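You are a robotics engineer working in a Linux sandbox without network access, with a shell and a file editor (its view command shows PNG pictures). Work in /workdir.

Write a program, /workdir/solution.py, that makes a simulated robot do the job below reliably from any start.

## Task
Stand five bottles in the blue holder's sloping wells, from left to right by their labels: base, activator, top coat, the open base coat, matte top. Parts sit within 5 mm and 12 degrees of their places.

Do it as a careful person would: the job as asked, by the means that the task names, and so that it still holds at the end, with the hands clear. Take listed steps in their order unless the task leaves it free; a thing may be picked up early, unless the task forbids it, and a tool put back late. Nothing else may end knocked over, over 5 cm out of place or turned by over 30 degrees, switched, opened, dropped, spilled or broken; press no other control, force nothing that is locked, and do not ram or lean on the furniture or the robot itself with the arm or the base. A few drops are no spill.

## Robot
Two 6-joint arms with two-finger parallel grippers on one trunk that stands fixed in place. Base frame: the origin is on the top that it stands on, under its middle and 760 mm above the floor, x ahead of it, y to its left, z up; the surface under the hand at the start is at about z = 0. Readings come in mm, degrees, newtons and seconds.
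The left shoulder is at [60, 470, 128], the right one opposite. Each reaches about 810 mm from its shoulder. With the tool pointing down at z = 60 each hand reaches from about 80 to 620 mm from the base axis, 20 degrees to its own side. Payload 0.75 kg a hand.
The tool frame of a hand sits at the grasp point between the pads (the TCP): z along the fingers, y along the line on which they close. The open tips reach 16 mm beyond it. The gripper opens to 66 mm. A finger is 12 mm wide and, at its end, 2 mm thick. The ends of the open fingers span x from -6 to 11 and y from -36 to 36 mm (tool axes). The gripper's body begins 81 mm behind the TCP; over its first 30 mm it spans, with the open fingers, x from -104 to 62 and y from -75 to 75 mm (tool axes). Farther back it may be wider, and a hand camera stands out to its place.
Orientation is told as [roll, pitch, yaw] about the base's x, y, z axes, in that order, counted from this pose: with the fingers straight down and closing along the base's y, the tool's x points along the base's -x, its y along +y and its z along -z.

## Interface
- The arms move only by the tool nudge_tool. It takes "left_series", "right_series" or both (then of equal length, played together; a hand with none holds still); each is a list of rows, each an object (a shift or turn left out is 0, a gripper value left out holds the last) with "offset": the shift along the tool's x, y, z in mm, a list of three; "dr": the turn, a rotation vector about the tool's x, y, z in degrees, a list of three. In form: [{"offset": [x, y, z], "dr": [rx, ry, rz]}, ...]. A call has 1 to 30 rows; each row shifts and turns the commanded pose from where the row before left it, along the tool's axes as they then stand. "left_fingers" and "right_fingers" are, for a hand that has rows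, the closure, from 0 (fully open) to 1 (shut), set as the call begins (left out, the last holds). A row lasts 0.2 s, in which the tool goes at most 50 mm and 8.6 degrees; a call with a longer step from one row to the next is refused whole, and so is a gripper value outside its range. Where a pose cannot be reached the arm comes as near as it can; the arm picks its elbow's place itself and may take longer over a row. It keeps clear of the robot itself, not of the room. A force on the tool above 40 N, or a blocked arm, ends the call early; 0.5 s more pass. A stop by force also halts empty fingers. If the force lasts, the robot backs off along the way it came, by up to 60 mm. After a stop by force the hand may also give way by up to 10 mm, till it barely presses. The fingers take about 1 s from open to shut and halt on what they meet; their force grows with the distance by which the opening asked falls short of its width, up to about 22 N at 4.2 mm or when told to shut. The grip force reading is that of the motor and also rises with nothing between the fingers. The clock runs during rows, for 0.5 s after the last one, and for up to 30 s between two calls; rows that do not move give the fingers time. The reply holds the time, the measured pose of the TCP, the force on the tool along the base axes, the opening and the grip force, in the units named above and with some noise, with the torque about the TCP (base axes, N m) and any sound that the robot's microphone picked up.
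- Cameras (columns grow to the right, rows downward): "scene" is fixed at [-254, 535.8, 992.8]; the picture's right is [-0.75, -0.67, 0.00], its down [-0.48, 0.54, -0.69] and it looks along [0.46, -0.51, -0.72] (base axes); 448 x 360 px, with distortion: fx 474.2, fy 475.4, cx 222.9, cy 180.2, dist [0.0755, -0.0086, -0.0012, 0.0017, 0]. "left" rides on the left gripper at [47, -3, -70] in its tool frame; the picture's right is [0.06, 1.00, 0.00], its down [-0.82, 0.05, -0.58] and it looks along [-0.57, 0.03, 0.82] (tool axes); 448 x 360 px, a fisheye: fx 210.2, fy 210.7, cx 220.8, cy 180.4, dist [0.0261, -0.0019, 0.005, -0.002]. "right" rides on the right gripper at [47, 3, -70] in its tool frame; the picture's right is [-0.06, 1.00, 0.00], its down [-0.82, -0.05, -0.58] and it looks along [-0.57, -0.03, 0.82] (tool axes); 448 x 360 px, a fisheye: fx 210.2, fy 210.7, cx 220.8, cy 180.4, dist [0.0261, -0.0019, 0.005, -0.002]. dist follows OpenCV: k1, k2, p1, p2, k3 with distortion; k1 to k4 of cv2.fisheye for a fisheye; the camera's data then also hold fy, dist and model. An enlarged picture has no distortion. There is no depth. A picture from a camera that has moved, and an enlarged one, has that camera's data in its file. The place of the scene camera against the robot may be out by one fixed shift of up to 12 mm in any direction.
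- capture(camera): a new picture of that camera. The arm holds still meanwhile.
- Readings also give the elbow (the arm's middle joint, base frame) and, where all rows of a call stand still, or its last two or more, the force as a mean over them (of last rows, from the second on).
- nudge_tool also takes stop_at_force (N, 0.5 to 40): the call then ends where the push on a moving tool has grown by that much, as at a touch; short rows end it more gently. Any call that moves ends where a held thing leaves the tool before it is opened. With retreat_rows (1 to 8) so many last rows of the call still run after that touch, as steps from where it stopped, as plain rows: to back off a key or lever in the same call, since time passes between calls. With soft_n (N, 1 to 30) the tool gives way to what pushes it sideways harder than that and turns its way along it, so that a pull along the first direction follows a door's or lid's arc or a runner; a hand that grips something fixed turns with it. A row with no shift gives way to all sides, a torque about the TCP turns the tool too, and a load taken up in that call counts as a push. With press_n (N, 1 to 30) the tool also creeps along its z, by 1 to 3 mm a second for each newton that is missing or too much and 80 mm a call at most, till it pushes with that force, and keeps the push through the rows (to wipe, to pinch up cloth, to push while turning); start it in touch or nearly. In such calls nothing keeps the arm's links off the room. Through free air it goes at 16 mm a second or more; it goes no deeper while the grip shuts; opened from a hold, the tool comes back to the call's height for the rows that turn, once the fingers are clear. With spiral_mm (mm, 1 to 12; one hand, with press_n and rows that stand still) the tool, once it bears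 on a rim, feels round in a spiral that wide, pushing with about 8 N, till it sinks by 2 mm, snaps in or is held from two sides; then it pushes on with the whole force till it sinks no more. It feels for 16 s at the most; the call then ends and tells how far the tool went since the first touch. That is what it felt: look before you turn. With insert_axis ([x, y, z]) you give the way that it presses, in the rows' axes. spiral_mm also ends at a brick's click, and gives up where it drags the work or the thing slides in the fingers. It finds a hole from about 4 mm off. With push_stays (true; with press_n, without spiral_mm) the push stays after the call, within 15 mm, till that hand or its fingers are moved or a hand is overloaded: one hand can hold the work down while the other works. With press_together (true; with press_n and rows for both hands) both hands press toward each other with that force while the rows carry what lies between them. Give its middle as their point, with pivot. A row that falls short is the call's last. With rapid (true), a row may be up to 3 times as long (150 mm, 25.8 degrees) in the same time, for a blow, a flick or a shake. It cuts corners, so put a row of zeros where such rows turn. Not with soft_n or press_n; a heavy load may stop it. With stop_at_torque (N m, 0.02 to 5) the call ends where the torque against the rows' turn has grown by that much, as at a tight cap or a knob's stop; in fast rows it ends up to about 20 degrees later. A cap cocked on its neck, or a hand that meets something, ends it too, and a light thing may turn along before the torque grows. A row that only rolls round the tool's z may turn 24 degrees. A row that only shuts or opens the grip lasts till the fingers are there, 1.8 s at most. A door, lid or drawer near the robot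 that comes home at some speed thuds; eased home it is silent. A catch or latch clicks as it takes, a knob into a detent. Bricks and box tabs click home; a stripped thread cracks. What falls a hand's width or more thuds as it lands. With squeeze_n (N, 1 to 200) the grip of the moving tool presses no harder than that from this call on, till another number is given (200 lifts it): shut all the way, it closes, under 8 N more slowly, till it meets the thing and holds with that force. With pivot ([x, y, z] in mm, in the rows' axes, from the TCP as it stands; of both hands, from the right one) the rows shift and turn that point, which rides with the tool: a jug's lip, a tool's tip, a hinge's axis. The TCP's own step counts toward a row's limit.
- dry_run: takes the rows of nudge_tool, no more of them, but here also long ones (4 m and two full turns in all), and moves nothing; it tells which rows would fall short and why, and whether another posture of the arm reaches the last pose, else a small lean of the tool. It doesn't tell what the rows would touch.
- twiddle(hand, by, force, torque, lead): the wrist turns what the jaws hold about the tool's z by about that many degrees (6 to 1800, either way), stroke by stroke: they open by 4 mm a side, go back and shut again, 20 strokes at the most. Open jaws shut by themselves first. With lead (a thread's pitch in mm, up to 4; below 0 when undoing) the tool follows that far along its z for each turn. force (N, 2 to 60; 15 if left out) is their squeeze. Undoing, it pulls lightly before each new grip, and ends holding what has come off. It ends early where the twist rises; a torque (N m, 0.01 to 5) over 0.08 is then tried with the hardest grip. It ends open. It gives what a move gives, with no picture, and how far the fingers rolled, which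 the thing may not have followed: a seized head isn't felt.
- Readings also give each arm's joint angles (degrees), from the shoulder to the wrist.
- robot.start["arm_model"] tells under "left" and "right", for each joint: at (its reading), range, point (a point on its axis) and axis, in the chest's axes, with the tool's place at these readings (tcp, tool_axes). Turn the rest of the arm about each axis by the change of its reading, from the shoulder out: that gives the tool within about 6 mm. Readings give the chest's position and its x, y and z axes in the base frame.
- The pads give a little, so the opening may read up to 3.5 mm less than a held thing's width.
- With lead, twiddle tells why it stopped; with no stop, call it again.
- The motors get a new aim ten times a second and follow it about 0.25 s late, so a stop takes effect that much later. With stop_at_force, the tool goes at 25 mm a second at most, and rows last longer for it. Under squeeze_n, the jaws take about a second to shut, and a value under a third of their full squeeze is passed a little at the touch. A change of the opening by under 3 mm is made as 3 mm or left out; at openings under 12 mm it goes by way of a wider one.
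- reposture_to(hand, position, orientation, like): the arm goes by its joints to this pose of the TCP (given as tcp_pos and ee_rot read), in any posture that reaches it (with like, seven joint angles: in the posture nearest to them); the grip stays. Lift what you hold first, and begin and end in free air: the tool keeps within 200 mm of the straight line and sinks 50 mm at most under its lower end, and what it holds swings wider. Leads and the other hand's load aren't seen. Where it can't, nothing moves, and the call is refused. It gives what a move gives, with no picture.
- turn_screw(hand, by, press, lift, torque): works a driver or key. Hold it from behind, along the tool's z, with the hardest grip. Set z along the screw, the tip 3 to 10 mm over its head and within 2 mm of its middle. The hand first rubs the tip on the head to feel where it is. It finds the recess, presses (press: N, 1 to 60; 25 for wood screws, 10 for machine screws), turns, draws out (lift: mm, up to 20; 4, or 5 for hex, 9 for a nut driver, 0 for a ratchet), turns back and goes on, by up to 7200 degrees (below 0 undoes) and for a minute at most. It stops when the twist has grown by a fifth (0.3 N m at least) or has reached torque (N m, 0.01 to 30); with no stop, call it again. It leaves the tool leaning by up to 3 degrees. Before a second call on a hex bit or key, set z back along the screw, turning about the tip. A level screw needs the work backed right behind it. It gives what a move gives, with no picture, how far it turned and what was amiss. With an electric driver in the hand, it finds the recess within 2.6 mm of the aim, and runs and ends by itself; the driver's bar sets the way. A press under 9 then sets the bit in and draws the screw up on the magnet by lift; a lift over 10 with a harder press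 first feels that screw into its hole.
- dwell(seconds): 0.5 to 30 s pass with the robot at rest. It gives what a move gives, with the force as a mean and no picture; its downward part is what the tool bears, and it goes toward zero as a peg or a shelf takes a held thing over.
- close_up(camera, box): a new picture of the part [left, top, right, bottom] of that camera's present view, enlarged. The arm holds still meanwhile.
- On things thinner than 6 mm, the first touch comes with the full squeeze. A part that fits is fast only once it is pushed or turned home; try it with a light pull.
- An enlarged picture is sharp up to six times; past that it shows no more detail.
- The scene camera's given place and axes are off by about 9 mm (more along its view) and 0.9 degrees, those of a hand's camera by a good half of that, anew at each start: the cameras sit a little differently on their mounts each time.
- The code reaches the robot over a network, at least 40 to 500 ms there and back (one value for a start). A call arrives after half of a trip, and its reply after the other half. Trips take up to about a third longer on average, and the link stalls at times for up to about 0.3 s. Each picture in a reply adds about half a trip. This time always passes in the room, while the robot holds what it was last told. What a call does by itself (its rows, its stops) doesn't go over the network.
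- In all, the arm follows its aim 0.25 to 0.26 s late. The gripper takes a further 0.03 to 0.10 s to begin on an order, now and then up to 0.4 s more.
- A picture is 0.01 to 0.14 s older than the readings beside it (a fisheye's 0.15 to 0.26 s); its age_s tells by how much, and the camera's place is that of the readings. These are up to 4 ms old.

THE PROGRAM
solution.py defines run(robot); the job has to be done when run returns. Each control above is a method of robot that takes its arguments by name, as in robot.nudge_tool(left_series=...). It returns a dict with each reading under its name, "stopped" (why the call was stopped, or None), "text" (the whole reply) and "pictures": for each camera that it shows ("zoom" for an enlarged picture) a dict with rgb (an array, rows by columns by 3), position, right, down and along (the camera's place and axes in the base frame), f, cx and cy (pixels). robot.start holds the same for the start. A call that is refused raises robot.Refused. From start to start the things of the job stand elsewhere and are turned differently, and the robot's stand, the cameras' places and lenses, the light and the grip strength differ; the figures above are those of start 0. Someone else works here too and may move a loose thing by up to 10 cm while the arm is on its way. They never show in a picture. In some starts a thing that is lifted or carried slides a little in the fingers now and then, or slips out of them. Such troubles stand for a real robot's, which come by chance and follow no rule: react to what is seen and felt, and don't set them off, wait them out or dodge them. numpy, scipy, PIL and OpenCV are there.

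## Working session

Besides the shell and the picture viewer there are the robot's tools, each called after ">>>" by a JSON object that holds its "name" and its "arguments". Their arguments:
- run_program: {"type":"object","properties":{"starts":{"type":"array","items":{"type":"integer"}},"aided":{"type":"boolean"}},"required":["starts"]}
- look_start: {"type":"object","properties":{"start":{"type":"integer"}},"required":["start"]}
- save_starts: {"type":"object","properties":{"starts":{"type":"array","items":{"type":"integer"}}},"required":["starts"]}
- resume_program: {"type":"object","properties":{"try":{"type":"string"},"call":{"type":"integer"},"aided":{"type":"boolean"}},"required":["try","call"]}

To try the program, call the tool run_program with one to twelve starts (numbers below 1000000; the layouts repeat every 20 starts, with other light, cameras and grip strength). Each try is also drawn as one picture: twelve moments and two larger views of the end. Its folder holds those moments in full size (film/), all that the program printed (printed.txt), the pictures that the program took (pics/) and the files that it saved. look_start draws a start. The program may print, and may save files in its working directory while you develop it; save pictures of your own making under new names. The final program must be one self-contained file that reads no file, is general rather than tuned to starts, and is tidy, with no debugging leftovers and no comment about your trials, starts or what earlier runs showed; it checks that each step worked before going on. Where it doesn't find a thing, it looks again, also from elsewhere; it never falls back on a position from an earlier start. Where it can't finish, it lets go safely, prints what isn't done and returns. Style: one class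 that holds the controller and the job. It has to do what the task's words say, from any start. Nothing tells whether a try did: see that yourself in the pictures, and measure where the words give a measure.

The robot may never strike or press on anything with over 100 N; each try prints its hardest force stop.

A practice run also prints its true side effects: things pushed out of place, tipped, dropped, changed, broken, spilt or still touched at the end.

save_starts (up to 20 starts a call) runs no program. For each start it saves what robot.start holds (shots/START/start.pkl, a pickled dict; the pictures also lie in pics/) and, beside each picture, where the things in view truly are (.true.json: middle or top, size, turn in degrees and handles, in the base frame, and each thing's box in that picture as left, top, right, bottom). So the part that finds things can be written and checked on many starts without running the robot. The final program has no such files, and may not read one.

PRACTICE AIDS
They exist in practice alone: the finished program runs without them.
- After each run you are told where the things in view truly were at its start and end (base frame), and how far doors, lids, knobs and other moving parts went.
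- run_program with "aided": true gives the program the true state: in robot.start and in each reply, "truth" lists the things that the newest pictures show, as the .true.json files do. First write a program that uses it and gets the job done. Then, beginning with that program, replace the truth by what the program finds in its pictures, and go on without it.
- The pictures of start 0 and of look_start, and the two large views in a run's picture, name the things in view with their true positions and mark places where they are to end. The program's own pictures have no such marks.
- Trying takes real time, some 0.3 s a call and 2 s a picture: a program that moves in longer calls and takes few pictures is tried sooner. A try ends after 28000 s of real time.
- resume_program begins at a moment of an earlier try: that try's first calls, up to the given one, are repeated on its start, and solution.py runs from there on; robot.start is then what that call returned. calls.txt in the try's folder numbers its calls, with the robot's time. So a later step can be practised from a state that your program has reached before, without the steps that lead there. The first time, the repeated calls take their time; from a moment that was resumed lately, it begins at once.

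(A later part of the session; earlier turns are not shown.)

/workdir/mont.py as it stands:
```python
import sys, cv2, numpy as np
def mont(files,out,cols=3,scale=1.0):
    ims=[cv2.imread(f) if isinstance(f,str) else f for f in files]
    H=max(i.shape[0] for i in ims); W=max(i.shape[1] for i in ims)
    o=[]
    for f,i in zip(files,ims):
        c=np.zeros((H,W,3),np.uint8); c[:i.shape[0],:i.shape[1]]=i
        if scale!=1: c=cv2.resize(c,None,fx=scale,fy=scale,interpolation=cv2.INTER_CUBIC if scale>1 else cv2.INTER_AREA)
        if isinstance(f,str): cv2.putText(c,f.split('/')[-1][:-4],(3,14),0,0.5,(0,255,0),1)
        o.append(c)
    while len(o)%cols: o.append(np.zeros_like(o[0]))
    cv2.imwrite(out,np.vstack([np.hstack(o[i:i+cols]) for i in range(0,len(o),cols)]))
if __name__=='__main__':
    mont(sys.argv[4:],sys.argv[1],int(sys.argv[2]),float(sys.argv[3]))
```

View /workdir/v/a.png

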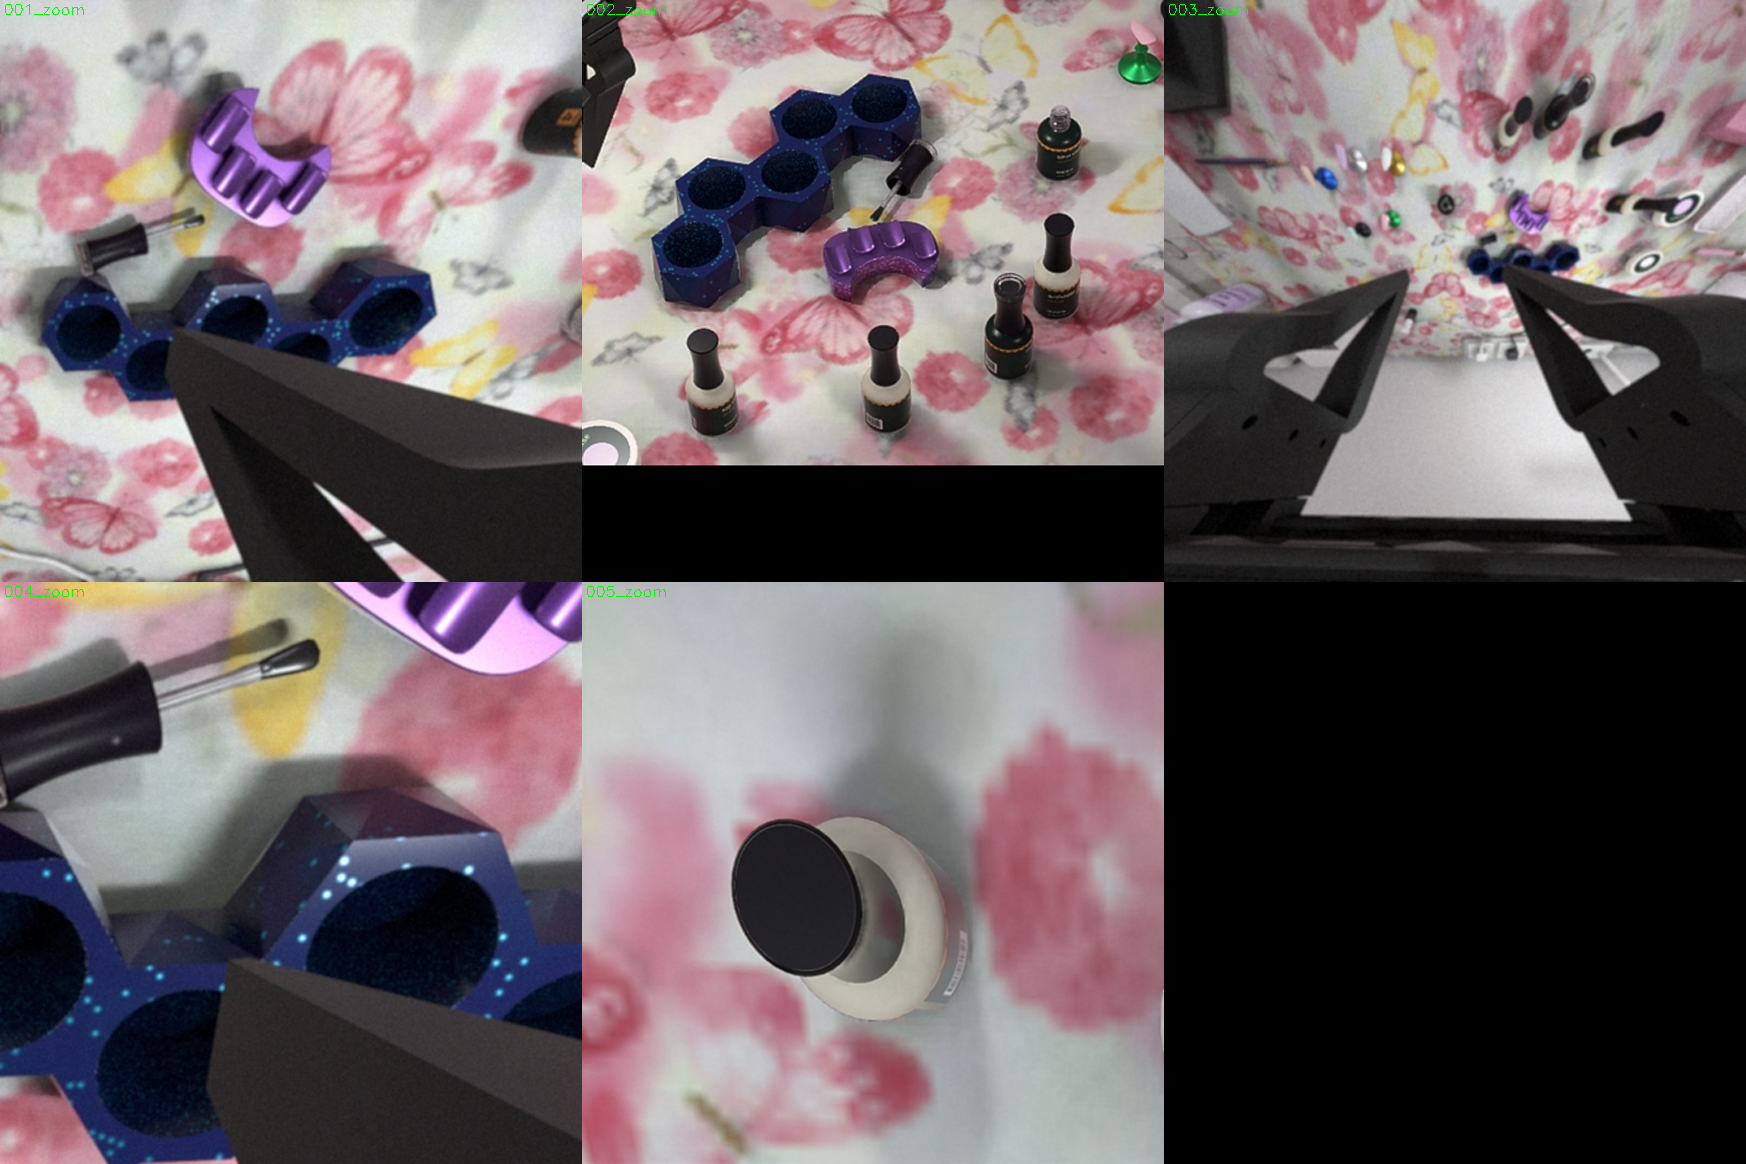

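View /workdir/runs/003_start0/film.png

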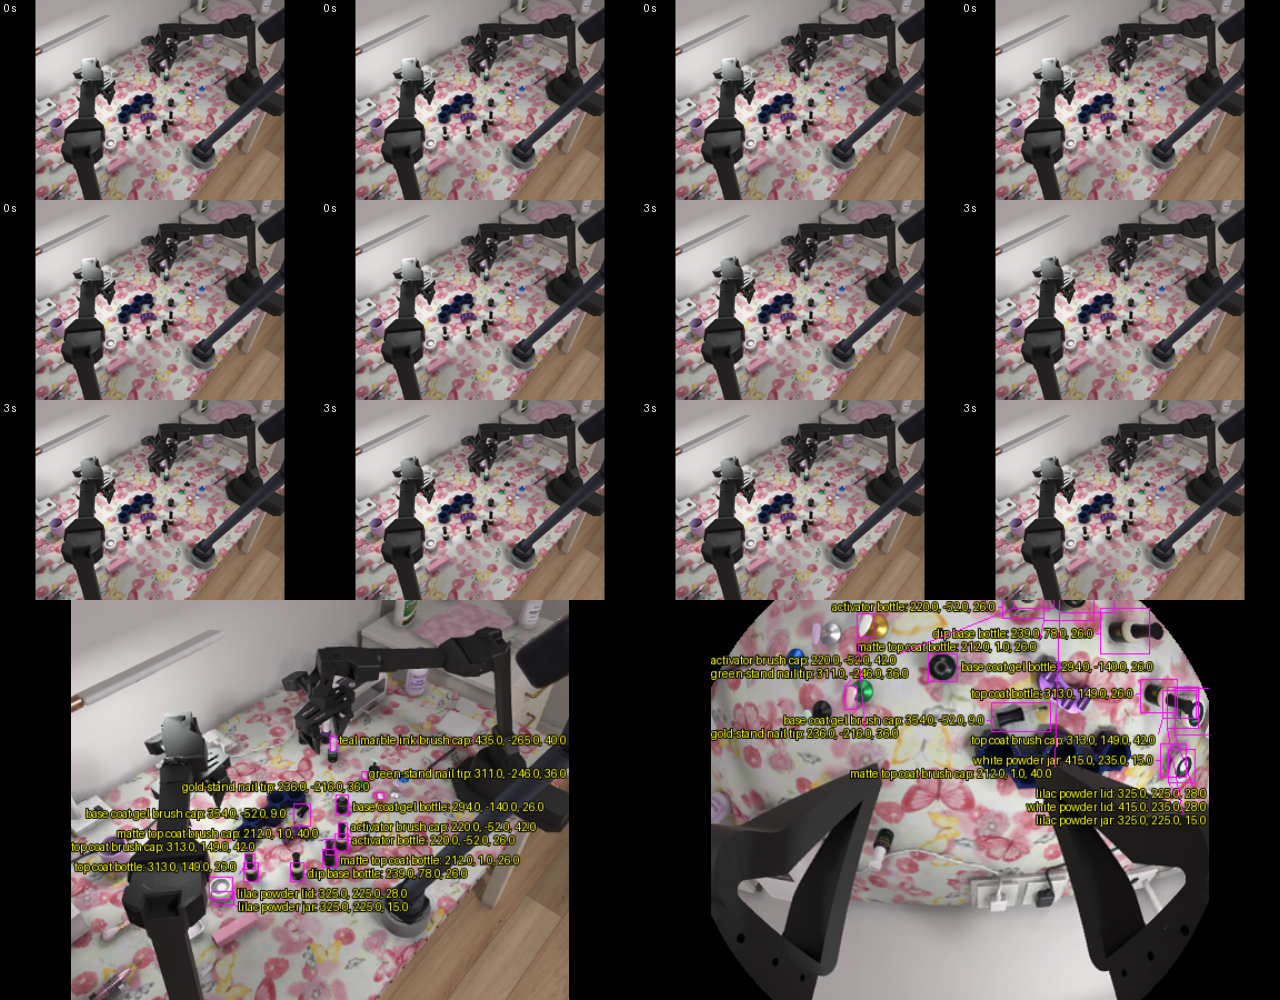

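```bash
cd /workdir; cat > lib.py <<'EOF'
import numpy as np, pickle, cv2
from scipy.spatial.transform import Rotation as Rot
FLIP=np.diag([-1.,1,-1])
def rpy(r,p,y): return Rot.from_euler('xyz',[r,p,y],degrees=True).as_matrix()@FLIP
def project(pic,P):
    P=np.atleast_2d(P)-pic['position']
    x,y,z=P@pic['right'],P@pic['down'],P@pic['along']
    m=pic.get('model')
    if m=='fisheye':
        r=np.hypot(x,y); th=np.arctan2(r,z); k=pic['dist']
        d=th*(1+k[0]*th**2+k[1]*th**4+k[2]*th**6+k[3]*th**8)/np.maximum(r,1e-9)
        u,v=x*d,y*d
    else:
        u,v=x/z,y/z
        if m=='radial':
            k=pic['dist']; r2=u*u+v*v; s=1+k[0]*r2+k[1]*r2**2+k[4]*r2**3
            u,v=u*s+2*k[2]*u*v+k[3]*(r2+2*u*u), v*s+k[2]*(r2+2*v*v)+2*k[3]*u*v
    return np.c_[pic['cx']+pic['f']*u,pic['cy']+pic.get('fy',pic['f'])*v]
class Arm:
    def __init__(s,robot,side):
        s.robot=robot; s.side=side; s.r=robot.start
        s.p,s.R=s.meas()
    def meas(s):
        return np.array(s.r[s.side+'_tcp_pos'],float),rpy(*s.r[s.side+'_ee_rot'])
    def rows(s,p,R,step=30,turn=7,n=1):
        p=np.array(p,float)
        rv=Rot.from_matrix(s.R.T@R).as_rotvec()
        n=int(max(n,np.ceil(np.linalg.norm(p-s.p)/step),np.ceil(np.degrees(np.linalg.norm(rv))/turn)))
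        d=(p-s.p)/n; dR=Rot.from_rotvec(rv/n).as_matrix(); rows=[]
        for i in range(n):
            rows.append({'offset':(s.R.T@d).tolist(),'dr':np.degrees(rv/n).tolist()})
            s.R=s.R@dR
        s.p=p
        return rows
    def go(s,p,R=None,step=30,hold=1,fingers=None,**kw):
        rows=s.rows(p,s.R if R is None else R,step)+[{}]*hold
        rows=[r if r else {'offset':[0,0,0]} for r in rows]
        if fingers is not None: kw[s.side+'_fingers']=fingers
        while rows:
            s.r=s.robot.nudge_tool(**{s.side+'_series':rows[:30]},**kw); rows=rows[30:]
        return s.r
    def report(s,tag=''):
        p,R=s.meas()
        print(tag,s.side,'cmd',s.p.round(1),'err',(p-s.p).round(1),'rot',np.degrees(Rot.from_matrix(R@s.R.T).as_rotvec()).round(1),'F',s.r[s.side+'_contact_force'],'gap',s.r[s.side+'_finger_gap'],s.r[s.side+'_grip_force'],'q',s.r[s.side+'_joint angles'],s.r['stopped'])
EOF
cat > solution.py <<'EOF'
import sys; sys.path.insert(0,'/workdir')
from lib import *
def run(robot):
    s=robot.start
    pic=s['pictures']['scene']
    T={t['name']:t for t in s['truth']}
    for n in ['dip base bottle','activator bottle','top coat bottle','base coat gel bottle','matte top coat bottle']:
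        c=np.array(T[n]['centre']); c[2]=36
        u,v=project(pic,c)[0]
        robot.close_up(camera='scene',box=[u-35,v-35,u+35,v+35])
    for y in (-55,55):
        u,v=project(pic,[412,y,15])[0]
        robot.close_up(camera='scene',box=[u-45,v-45,u+45,v+45])
EOF
```

```text
(no output)
```

>>> {"name": "run_program", "arguments": {"starts": [3], "aided": true}}

```text
start 3: the program ran to its end; ended at 1 s after 7 calls; force stops 0; side effects: none; picture: runs/004_start3/film.png
truly, at the start (base frame, mm): dip base bottle middle [223.0, 107.0, 26.0], turned -56.0 degrees; activator bottle middle [209.0, -54.0, 26.0], turned -89.0 degrees; top coat bottle middle [314.0, 133.0, 26.0], turned -70.0 degrees; base coat gel bottle middle [290.0, -162.0, 26.0], turned -82.0 degrees; matte top coat bottle middle [209.0, 25.0, 26.0], turned -62.0 degrees; top coat brush cap middle [314.0, 133.0, 42.0], turned -70.0 degrees; dip base brush cap middle [223.0, 107.0, 42.0], turned -56.0 degrees; base coat gel brush cap middle [334.0, -64.0, 9.0], turned 25.0 degrees; activator brush cap middle [209.0, -54.0, 42.0], turned -89.0 degrees; green-stand nail tip middle [311.0, -246.0, 36.0], turned -20.0 degrees; lilac powder lid middle [325.0, 225.0, 28.0], turned -75.0 degrees; glitter finger rest middle [319.0, 2.0, 11.0], turned -90.0 degrees; gold-stand nail tip middle [236.0, -216.0, 36.0], turned -28.0 degrees; hexagon bottle holder middle [412.0, 0.0, 15.0], turned -90.0 degrees; matte top coat brush cap middle [209.0, 25.0, 40.0], turned -62.0 degrees; teal marble ink brush cap middle [435.0, -265.0, 40.0], turned -115.0 degrees
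truly, at the end (base frame, mm): dip base bottle middle [223.0, 107.0, 26.0], turned -56.0 degrees; activator bottle middle [209.0, -54.0, 26.0], turned -89.0 degrees; top coat bottle middle [314.0, 133.0, 26.0], turned -70.0 degrees; base coat gel bottle middle [290.0, -162.0, 26.0], turned -82.0 degrees; matte top coat bottle middle [209.0, 25.0, 26.0], turned -62.0 degrees; top coat brush cap middle [314.0, 133.0, 42.0], turned -70.0 degrees; dip base brush cap middle [223.0, 107.0, 42.0], turned -56.0 degrees; base coat gel brush cap middle [334.0, -64.0, 9.0], turned 25.0 degrees; activator brush cap middle [209.0, -54.0, 42.0], turned -89.0 degrees; green-stand nail tip middle [311.0, -246.0, 36.0], turned -20.0 degrees; lilac powder lid middle [325.0, 225.0, 28.0], turned -75.0 degrees; glitter finger rest middle [319.0, 2.0, 11.0], turned -90.0 degrees; gold-stand nail tip middle [236.0, -216.0, 36.0], turned -28.0 degrees; hexagon bottle holder middle [412.0, 0.0, 15.0], turned -90.0 degrees; matte top coat brush cap middle [209.0, 25.0, 40.0], turned -62.0 degrees; teal marble ink brush cap middle [435.0, -265.0, 40.0], turned -115.0 degrees
```

```bash
cd /workdir; python3 mont.py v/a.png 4 1.0 runs/004_start3/pics/*zoom*.png
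```

```text
(no output)
```

View /workdir/v/a.png

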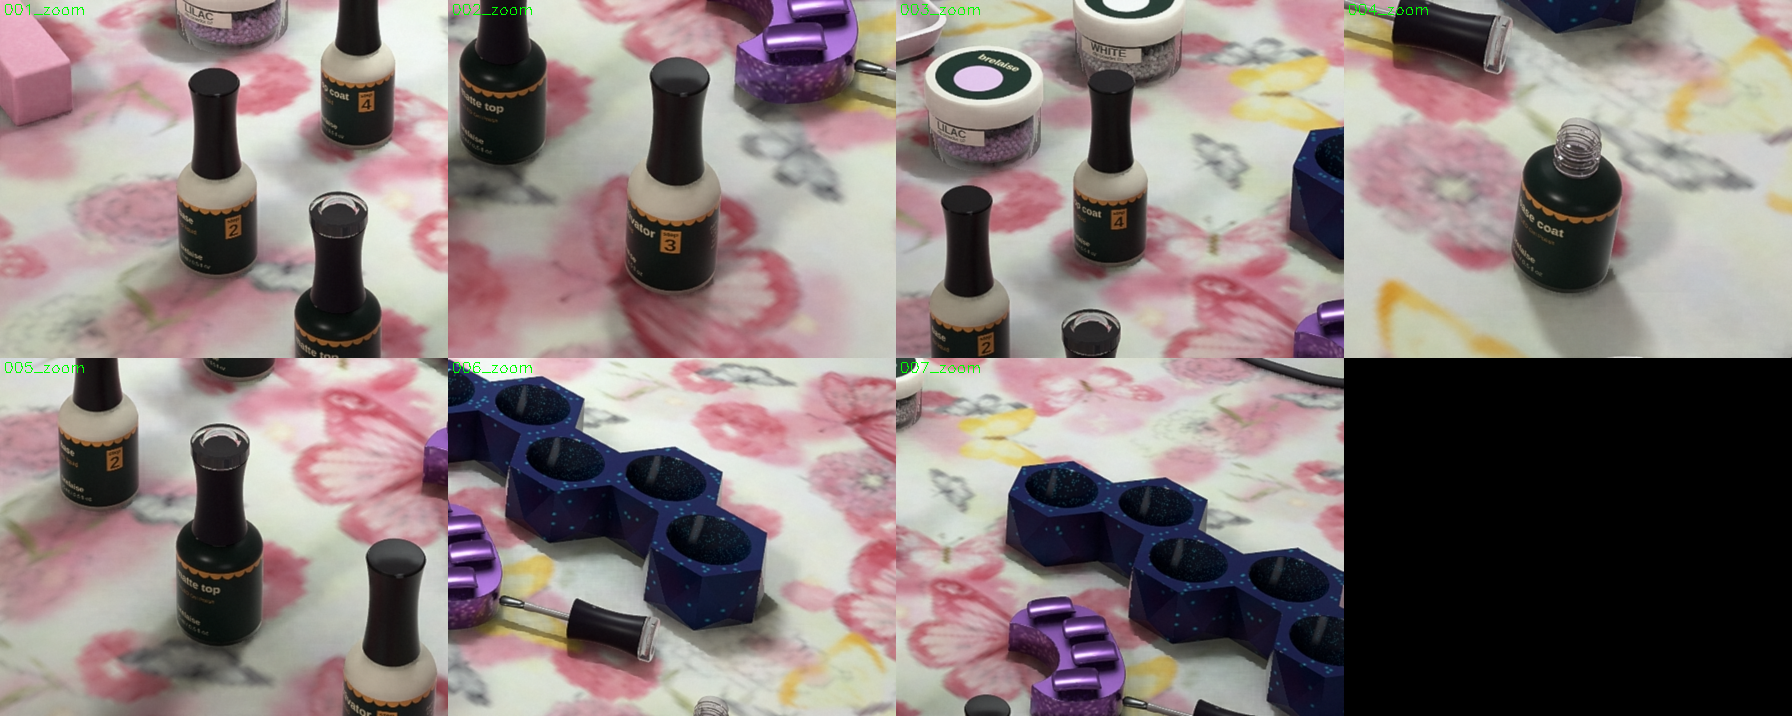

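```bash
cd /workdir; cat >> lib.py <<'EOF'
def zoom_at(robot,cam,pic,P,half):
    u,v=project(pic,P)[0]
    b=[max(0,u-half),max(0,v-half),min(448,u+half),min(360,v+half)]
    return robot.close_up(camera=cam,box=[float(x) for x in b])['pictures']['zoom']
EOF
cat > solution.py <<'EOF'
import sys; sys.path.insert(0,'/workdir')
from lib import *
def run(robot):
    L=Arm(robot,'left'); R=Arm(robot,'right')
    L.go([330,330,250],rpy(0,0,0)); L.report()
    for p,r in [([330,0,150],(0,0,0)),([400,0,150],(0,0,0)),([460,0,150],(0,0,0)),([430,0,140],(0,25,0)),([380,-60,140],(0,0,60)),([380,0,100],(0,0,0)),([330,0,120],(0,-25,0))]:
        R.go(p,rpy(*r),hold=3); R.report()
        pic=robot.capture(camera='right')['pictures']['right']
        zoom_at(robot,'right',pic,[395,0,25],40)
        zoom_at(robot,'right',pic,[410,-60,25],60)
        zoom_at(robot,'right',pic,[410,0,25],120)
EOF
```

```text
(no output)
```

>>> {"name": "run_program", "arguments": {"starts": [3]}}

```text
start 3: the program ran to its end; ended at 18 s after 36 calls; force stops 0; side effects: none; picture: runs/005_start3/film.png
truly, at the start (base frame, mm): dip base bottle middle [223.0, 107.0, 26.0], turned -56.0 degrees; activator bottle middle [209.0, -54.0, 26.0], turned -89.0 degrees; top coat bottle middle [314.0, 133.0, 26.0], turned -70.0 degrees; base coat gel bottle middle [290.0, -162.0, 26.0], turned -82.0 degrees; matte top coat bottle middle [209.0, 25.0, 26.0], turned -62.0 degrees; top coat brush cap middle [314.0, 133.0, 42.0], turned -70.0 degrees; dip base brush cap middle [223.0, 107.0, 42.0], turned -56.0 degrees; base coat gel brush cap middle [334.0, -64.0, 9.0], turned 25.0 degrees; activator brush cap middle [209.0, -54.0, 42.0], turned -89.0 degrees; green-stand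 nail tip middle [311.0, -246.0, 36.0], turned -20.0 degrees; lilac powder lid middle [325.0, 225.0, 28.0], turned -75.0 degrees; glitter finger rest middle [319.0, 2.0, 11.0], turned -90.0 degrees; gold-stand nail tip middle [236.0, -216.0, 36.0], turned -28.0 degrees; hexagon bottle holder middle [412.0, 0.0, 15.0], turned -90.0 degrees; matte top coat brush cap middle [209.0, 25.0, 40.0], turned -62.0 degrees; teal marble ink brush cap middle [435.0, -265.0, 40.0], turned -115.0 degrees
truly, at the end (base frame, mm): dip base bottle middle [223.0, 107.0, 26.0], turned -56.0 degrees; activator bottle middle [209.0, -54.0, 26.0], turned -89.0 degrees; top coat bottle middle [314.0, 133.0, 26.0], turned -70.0 degrees; base coat gel bottle middle [290.0, -162.0, 26.0], turned -82.0 degrees; matte top coat bottle middle [209.0, 25.0, 26.0], turned -62.0 degrees; matte top coat brush cap middle [209.0, 25.0, 40.0], turned -62.0 degrees; glitter finger rest middle [319.0, 2.0, 11.0], turned -90.0 degrees; activator brush cap middle [209.0, -54.0, 42.0], turned -89.0 degrees; dip base brush cap middle [223.0, 107.0, 42.0], turned -56.0 degrees; base coat gel brush cap middle [334.0, -64.0, 9.0], turned 25.0 degrees; top coat brush cap middle [314.0, 133.0, 42.0], turned -70.0 degrees; hexagon bottle holder middle [412.0, 0.0, 15.0], turned -90.0 degrees; lilac powder lid middle [325.0, 225.0, 28.0], turned -75.0 degrees; gold-stand nail tip middle [236.0, -216.0, 36.0], turned -28.0 degrees; lilac powder jar middle [325.0, 225.0, 15.0], turned -75.0 degrees; gold tip stand middle [235.0, -215.0, 18.0], turned -28.0 degrees
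truly, parts that move: sanding bit turns from 0 (shut) to 360 (open) degrees: 0 at the start, 0 to 0 on the way, 0 at the end
 left cmd [330. 330. 250.] err [ 1.7  1.1 -1.1] rot [-0.1  0.2  0.1] F [2.4, -1.3, 1.3] gap 66.0 0.1 q [26.9, -10.1, 0.0, 97.3, 0.2, 93.0, 27.0] None
 right cmd [330.   0. 150.] err [-0.7 -0.3  2.7] rot [-0.1 -0.   0.3] F [-1.9, -6.0, -1.6] gap 66.0 0.1 q [60.2, 41.8, 0.0, 40.4, 0.0, 97.9, 59.8] None
 right cmd [400.   0. 150.] err [-28.   -2.3  -0.4] rot [-0.4  0.2 -0.2] F [-0.7, -2.3, -1.8] gap 66.0 0.0 q [56.3, 56.0, 0.0, 14.0, 0.0, 110.5, 56.5] None
 right cmd [460.   0. 150.] err [-87.9  -1.6   0.7] rot [-0.2  0.1 -0.1] F [0.6, -0.1, 1.8] gap 66.0 0.1 q [56.3, 56.5, 0.0, 12.8, 0.0, 111.0, 56.3] None
 right cmd [430.   0. 140.] err [-60.6  -0.6   8.8] rot [  0.3 -23.6   0.2] F [1.0, 0.1, 0.1] gap 66.0 0.0 q [56.2, 57.0, 0.0, 12.1, 1.4, 111.5, 56.3] None
 right cmd [380. -60. 140.] err [-57.1  -2.8 -18.4] rot [ -0.9 -23.1  -0.1] F [2.0, 4.5, 0.1] gap 66.0 0.1 q [65.8, 20.7, 0.0, 85.3, -23.3, 66.9, 13.8] None
 right cmd [380.   0. 100.] err [-40.1  -5.4  -5.9] rot [  0.3 -23.8   0.2] F [-1.3, -3.6, -0.2] gap 66.0 0.1 q [66.7, 32.9, 0.0, 70.6, -23.3, 68.0, 73.7] None
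 right cmd [330.   0. 120.] err [-46.4  -1.2 -37.8] rot [ -0.6 -23.4   0.3] F [0.5, 3.8, -0.2] gap 66.0 0.0 q [81.0, 31.8, 0.0, 85.3, -53.8, 66.3, 105.1] None
```

```bash
cd /workdir; ls runs/005_start3/pics/*.png | wc -l; python3 mont.py v/a.png 4 1.0 $(ls runs/005_start3/pics/*.png | grep -v 000_ | sed -n '1,8p;17,20p')
```

```text
31
```

View /workdir/v/a.png

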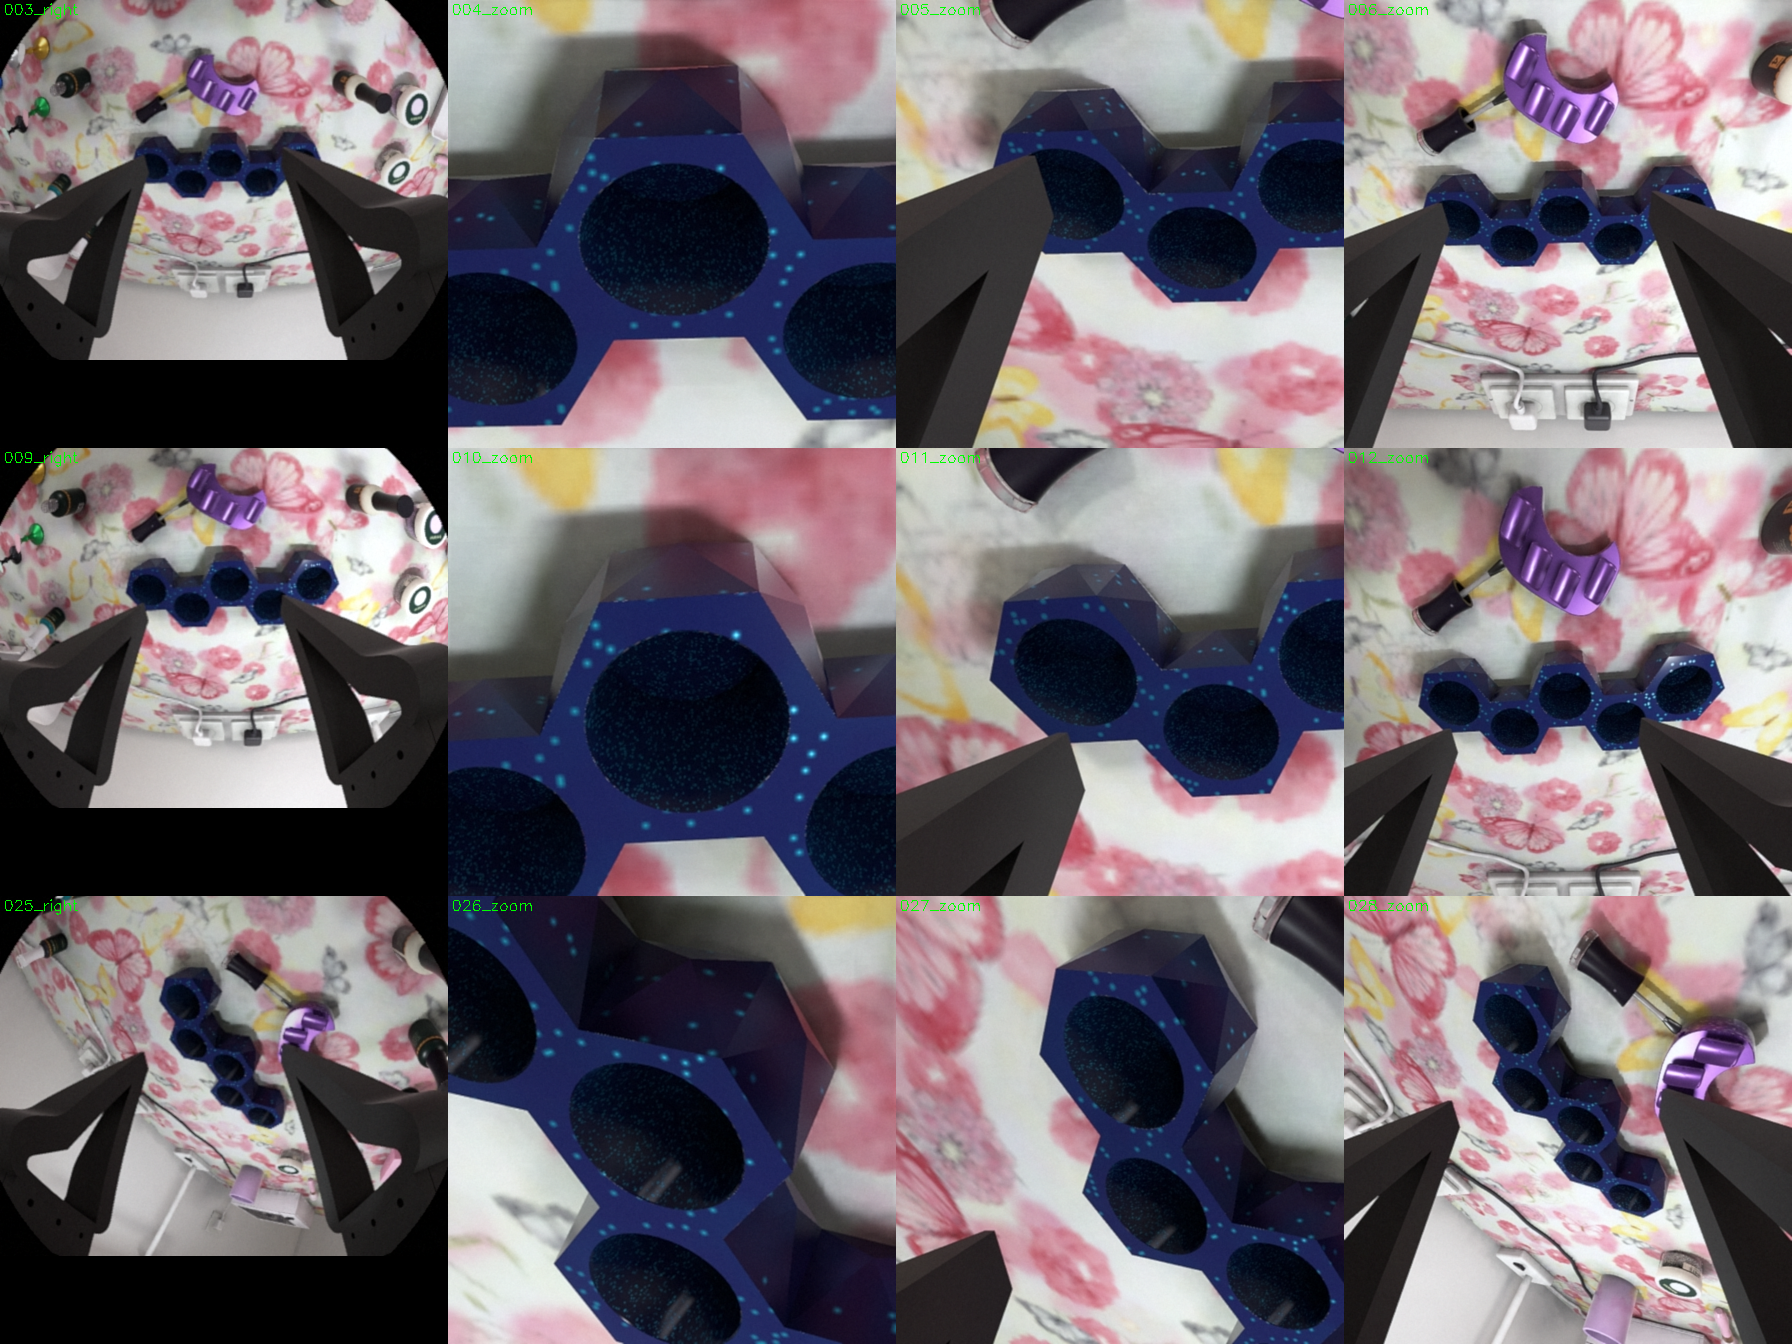

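```bash
cd /workdir; python3 -c "
import cv2,numpy as np
from mont import mont
o=[]
for f in ['005_start3/pics/004','005_start3/pics/010','005_start3/pics/011','005_start3/pics/026','004_start3/pics/006','003_start0/pics/004']:
    im=cv2.imread('runs/'+f+'_zoom.png')
    im=cv2.medianBlur(im,3).astype(float)
    o.append((np.clip(im/60,0,1)**0.7*255).astype(np.uint8))
mont(o,'v/a.png',3,1.3)
"; cat runs/005_start3/pics/010_zoom.json; ls runs/005_start3/pics/ | head -30
```

```text
{"position": [323.8, 1.6, 220.3], "right": [0.0636, 0.998, -0.0028], "down": [0.8164, -0.0504, 0.5751], "along": [0.5738, -0.0388, -0.818], "f": 1073.2, "cx": 202.8, "cy": 526.7, "age_s": 0.18}000_left.json
000_left.png
000_right.json
000_right.png
000_scene.json
000_scene.png
003_right.json
003_right.png
004_zoom.json
004_zoom.png
005_zoom.json
005_zoom.png
006_zoom.json
006_zoom.png
009_right.json
009_right.png
010_zoom.json
010_zoom.png
011_zoom.json
011_zoom.png
012_zoom.json
012_zoom.png
014_right.json
014_right.png
015_zoom.json
015_zoom.png
016_zoom.json
016_zoom.png
017_zoom.json
017_zoom.png
```

View /workdir/v/a.png

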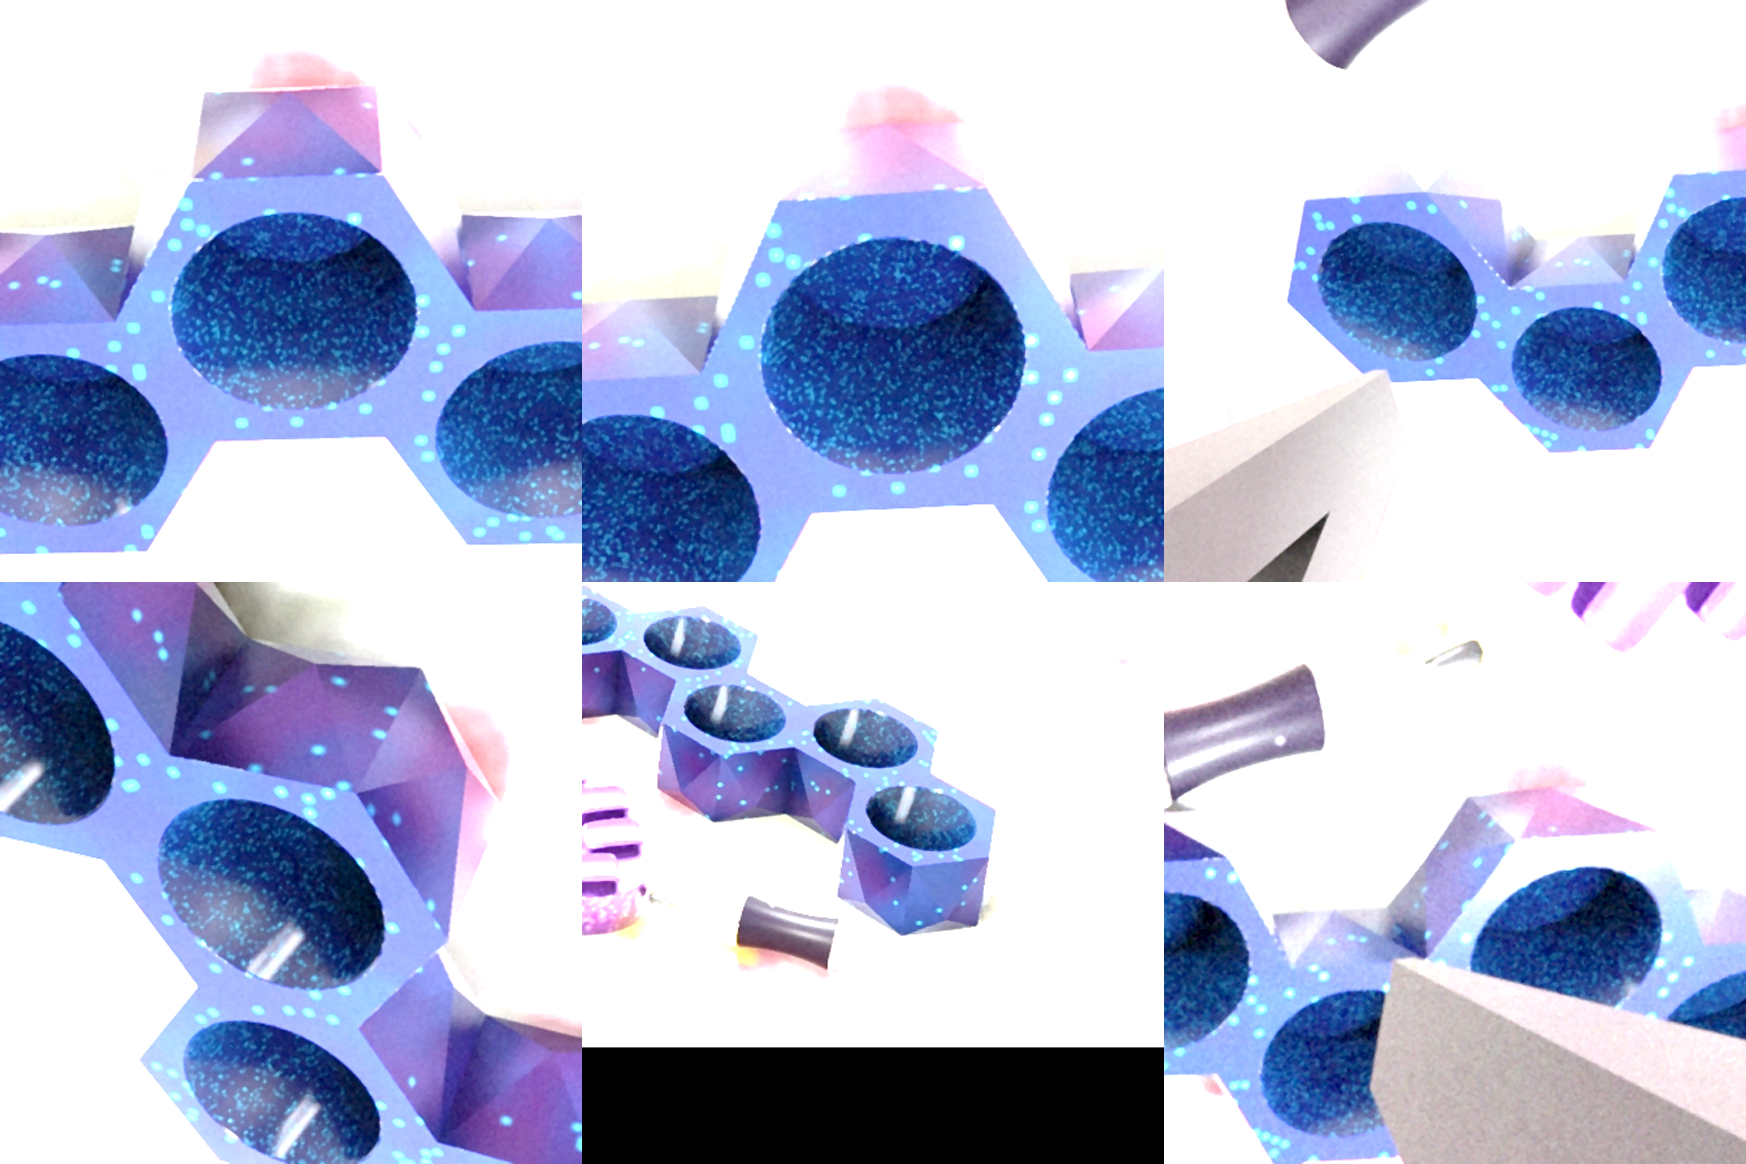

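```bash
cd /workdir; cat >> lib.py <<'EOF'

class Kin:
    J=[0,1,3,4,5,6]
    def __init__(s,start,side):
        m=start['arm_model'][side]; J=s.J
        s.at=np.array(m['at'])[J]; s.rng=np.array(m['range'])[J]
        s.pt=np.array(m['point'])[J]+start['chest position']; s.ax=np.array(m['axis'])[J]
        s.ax/=np.linalg.norm(s.ax,axis=1)[:,None]
        s.tcp=np.array(m['tcp'])+start['chest position']; s.R0=Rot.from_matrix(np.array(m['tool_axes']).T).as_matrix()
    def fk(s,q):
        Rs=Rot.from_rotvec(s.ax*np.radians(q-s.at)[:,None]).as_matrix()
        R=np.eye(3); t=np.zeros(3); A=[];P=[]
        for Ri,a,p in zip(Rs,s.ax,s.pt):
            A.append(R@a); P.append(R@p+t)
            t=t+R@(p-Ri@p); R=R@Ri
        p=R@s.tcp+t; A=np.array(A);P=np.array(P)
        return p,R@s.R0,np.vstack([np.cross(A,p-P).T,A.T]),P
    def ik(s,p,R,q,it=60):
        q=np.array(q,float); W=np.array([1,1,1,200,200,200.])
        for i in range(it):
            pc,Rc,J,_=s.fk(q)
            e=np.r_[p-pc,Rot.from_matrix(R@Rc.T).as_rotvec()]*W
            if np.linalg.norm(e)<0.2: break
            J=J*W[:,None]
            dq=np.degrees(J.T@np.linalg.solve(J@J.T+25*np.eye(6),e))
            q=np.clip(q+dq*min(1,20/np.abs(dq).max()),s.rng[:,0],s.rng[:,1])
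        return q,np.linalg.norm(e)
def tilt(ax,deg): return Rot.from_rotvec(np.array(ax,float)/np.linalg.norm(ax)*np.radians(deg)).as_matrix()
def lookpose(target,az,el,dist,off=0):
    """tool pose whose camera looks at target along azimuth az, depressed by el; target is off degrees above the picture's middle"""
    R=rpy(0,-(90-el-35+off),az)
    a,e=np.radians([az,el]); d=np.array([np.cos(a)*np.cos(e),np.sin(a)*np.cos(e),-np.sin(e)])
    return np.array(target)-dist*d-R@[47,0,-70],R
EOF
python3 -c "
from lib import *
d=pickle.load(open('shots/7/start.pkl','rb'))
for side in ['left','right']:
    K=Kin(d,side)
    print(K.fk(K.at)[3].round(1))
    P=K.fk(K.at)[3]
    print(np.linalg.norm(np.diff(np.vstack([P,K.tcp]),axis=0),axis=1))
K=Kin(d,'left')
print(K.fk(np.array([26.9, -10.1, 97.3, 0.2, 93.0, 27.0]))[0])
K=Kin(d,'right')
print(K.fk(np.array([60.2, 41.8, 40.4, 0.0, 97.9, 59.8]))[0])
print(K.fk(np.array([81.0, 31.8, 85.3, -53.8, 66.3, 105.1]))[0])
K=Kin(d,'left')
for az,el in [(0,70),(0,50),(-45,70),(-90,70),(-90,50),(-135,70),(-170,70),(-170,60),(45,70),(90,70)]:
    p,R=lookpose([401,178,30],az,el,170,15)
    q,e=K.ik(p,R,K.at); print(az,el,p.round(),q.round(),round(e,1))
"

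```

```text
[[ 60.1 470.   80. ]
 [ 60.1 470.  128. ]
 [ 86.8 449.8 432.1]
 [238.1 335.  494.7]
 [313.7 277.6 526.1]
 [312.7 278.6 421.4]]
[ 48.         305.93747727 199.97372327  99.98039808 104.70955066
  95.0067366 ]
[[  60.1 -470.    80. ]
 [  60.1 -470.   128. ]
 [ 201.3 -258.3  297.7]
 [ 303.5 -105.2  376.1]
 [ 354.5  -28.7  415.3]
 [ 353.3  -30.2  310.6]]
[ 48.         305.86340088 200.07750998  99.94943722 104.71762029
  95.01557767]
[331.81897665 331.43211015 248.78035883]
[ 3.29110243e+02 -3.12730282e-01  1.52950405e+02]
[283.77365733  -1.23264653  82.19124594]
0 70 [390. 178. 120.] [42. 18. 86.  0. 76. 41.] 0.0
0 50 [360. 178. 111.] [ 52.   7. 106. -19.  55.  61.] 0.2
-45 70 [393. 186. 120.] [40. 18. 87. -0. 75. -5.] 0.0
-90 70 [401. 189. 120.] [ 39.  18.  86.  -0.  76. -51.] 0.0
-90 50 [401. 219. 111.] [ 28.  10. 103.  20.  59. -71.] 0.0
-135 70 [409. 186. 120.] [ 39.  20.  84.  -0.  76. -96.] 0.0
-170 70 [412. 180. 120.] [  40.   21.   82.   -0.   77. -131.] 0.2
-170 60 [427. 183. 116.] [  35.   28.   72.    7.   87. -136.] 0.0
45 70 [393. 170. 120.] [42. 20. 84.  0. 76. 87.] 0.0
90 70 [401. 167. 120.] [ 42.  21.  82.   0.  77. 132.] 0.0
```

```bash
cd /workdir; cat >> lib.py <<'EOF'
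class Log:
    def __init__(s,robot): s._r=robot; s.start=robot.start; s.Refused=robot.Refused; s.log=[('start',{},robot.start)]
    def __getattr__(s,n):
        f=getattr(s._r,n)
        def g(**k):
            r=f(**k); s.log.append((n,k,r)); return r
        return g
    def save(s): pickle.dump(s.log,open('log.pkl','wb'))
class Arm2(Arm):
    def to(s,p,R,step=35,hold=2,**kw):
        s.p,s.R=s.meas()
        return s.go(p,R,step=step,hold=hold,**kw)
EOF
cat > solution.py <<'EOF'
import sys; sys.path.insert(0,'/workdir')
from lib import *
def run(robot):
    robot=Log(robot)
    L=Arm2(robot,'left'); R=Arm2(robot,'right')
    R.to([300,-280,250],rpy(0,0,0)); R.report()
    for tg,az,el,dist in [([412,150,30],0,70,220),([412,150,30],0,50,220),([412,150,30],45,65,220),([412,150,30],-45,70,220),([412,160,30],-90,80,220),([412,160,30],-90,50,220),([412,160,30],-135,70,220),([412,170,30],-170,70,220),([412,170,30],-170,60,200)]:
        p,r=lookpose(tg,az,el,dist,20)
        L.to(p,r,hold=4); L.report()
        pic=robot.capture(camera='left')['pictures']['left']
        zoom_at(robot,'left',pic,[412,150,25],40)
        zoom_at(robot,'left',pic,[412,120,25],100)
    L.to([330,240,200],rpy(0,0,-60))
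    for tg,az,el,dist in [([314,243,38],-60,50,220),([314,243,38],0,45,220),([314,243,38],40,45,220),([221,181,38],0,50,220),([221,181,38],-60,40,220),([212,114,38],-60,45,220),([212,114,38],-20,55,220)]:
        p,r=lookpose(tg,az,el,dist,20)
        L.to(p,r,hold=4); L.report()
        pic=robot.capture(camera='left')['pictures']['left']
        zoom_at(robot,'left',pic,tg,40)
        zoom_at(robot,'left',pic,tg,100)
    robot.save()
EOF
```

```text
(no output)
```

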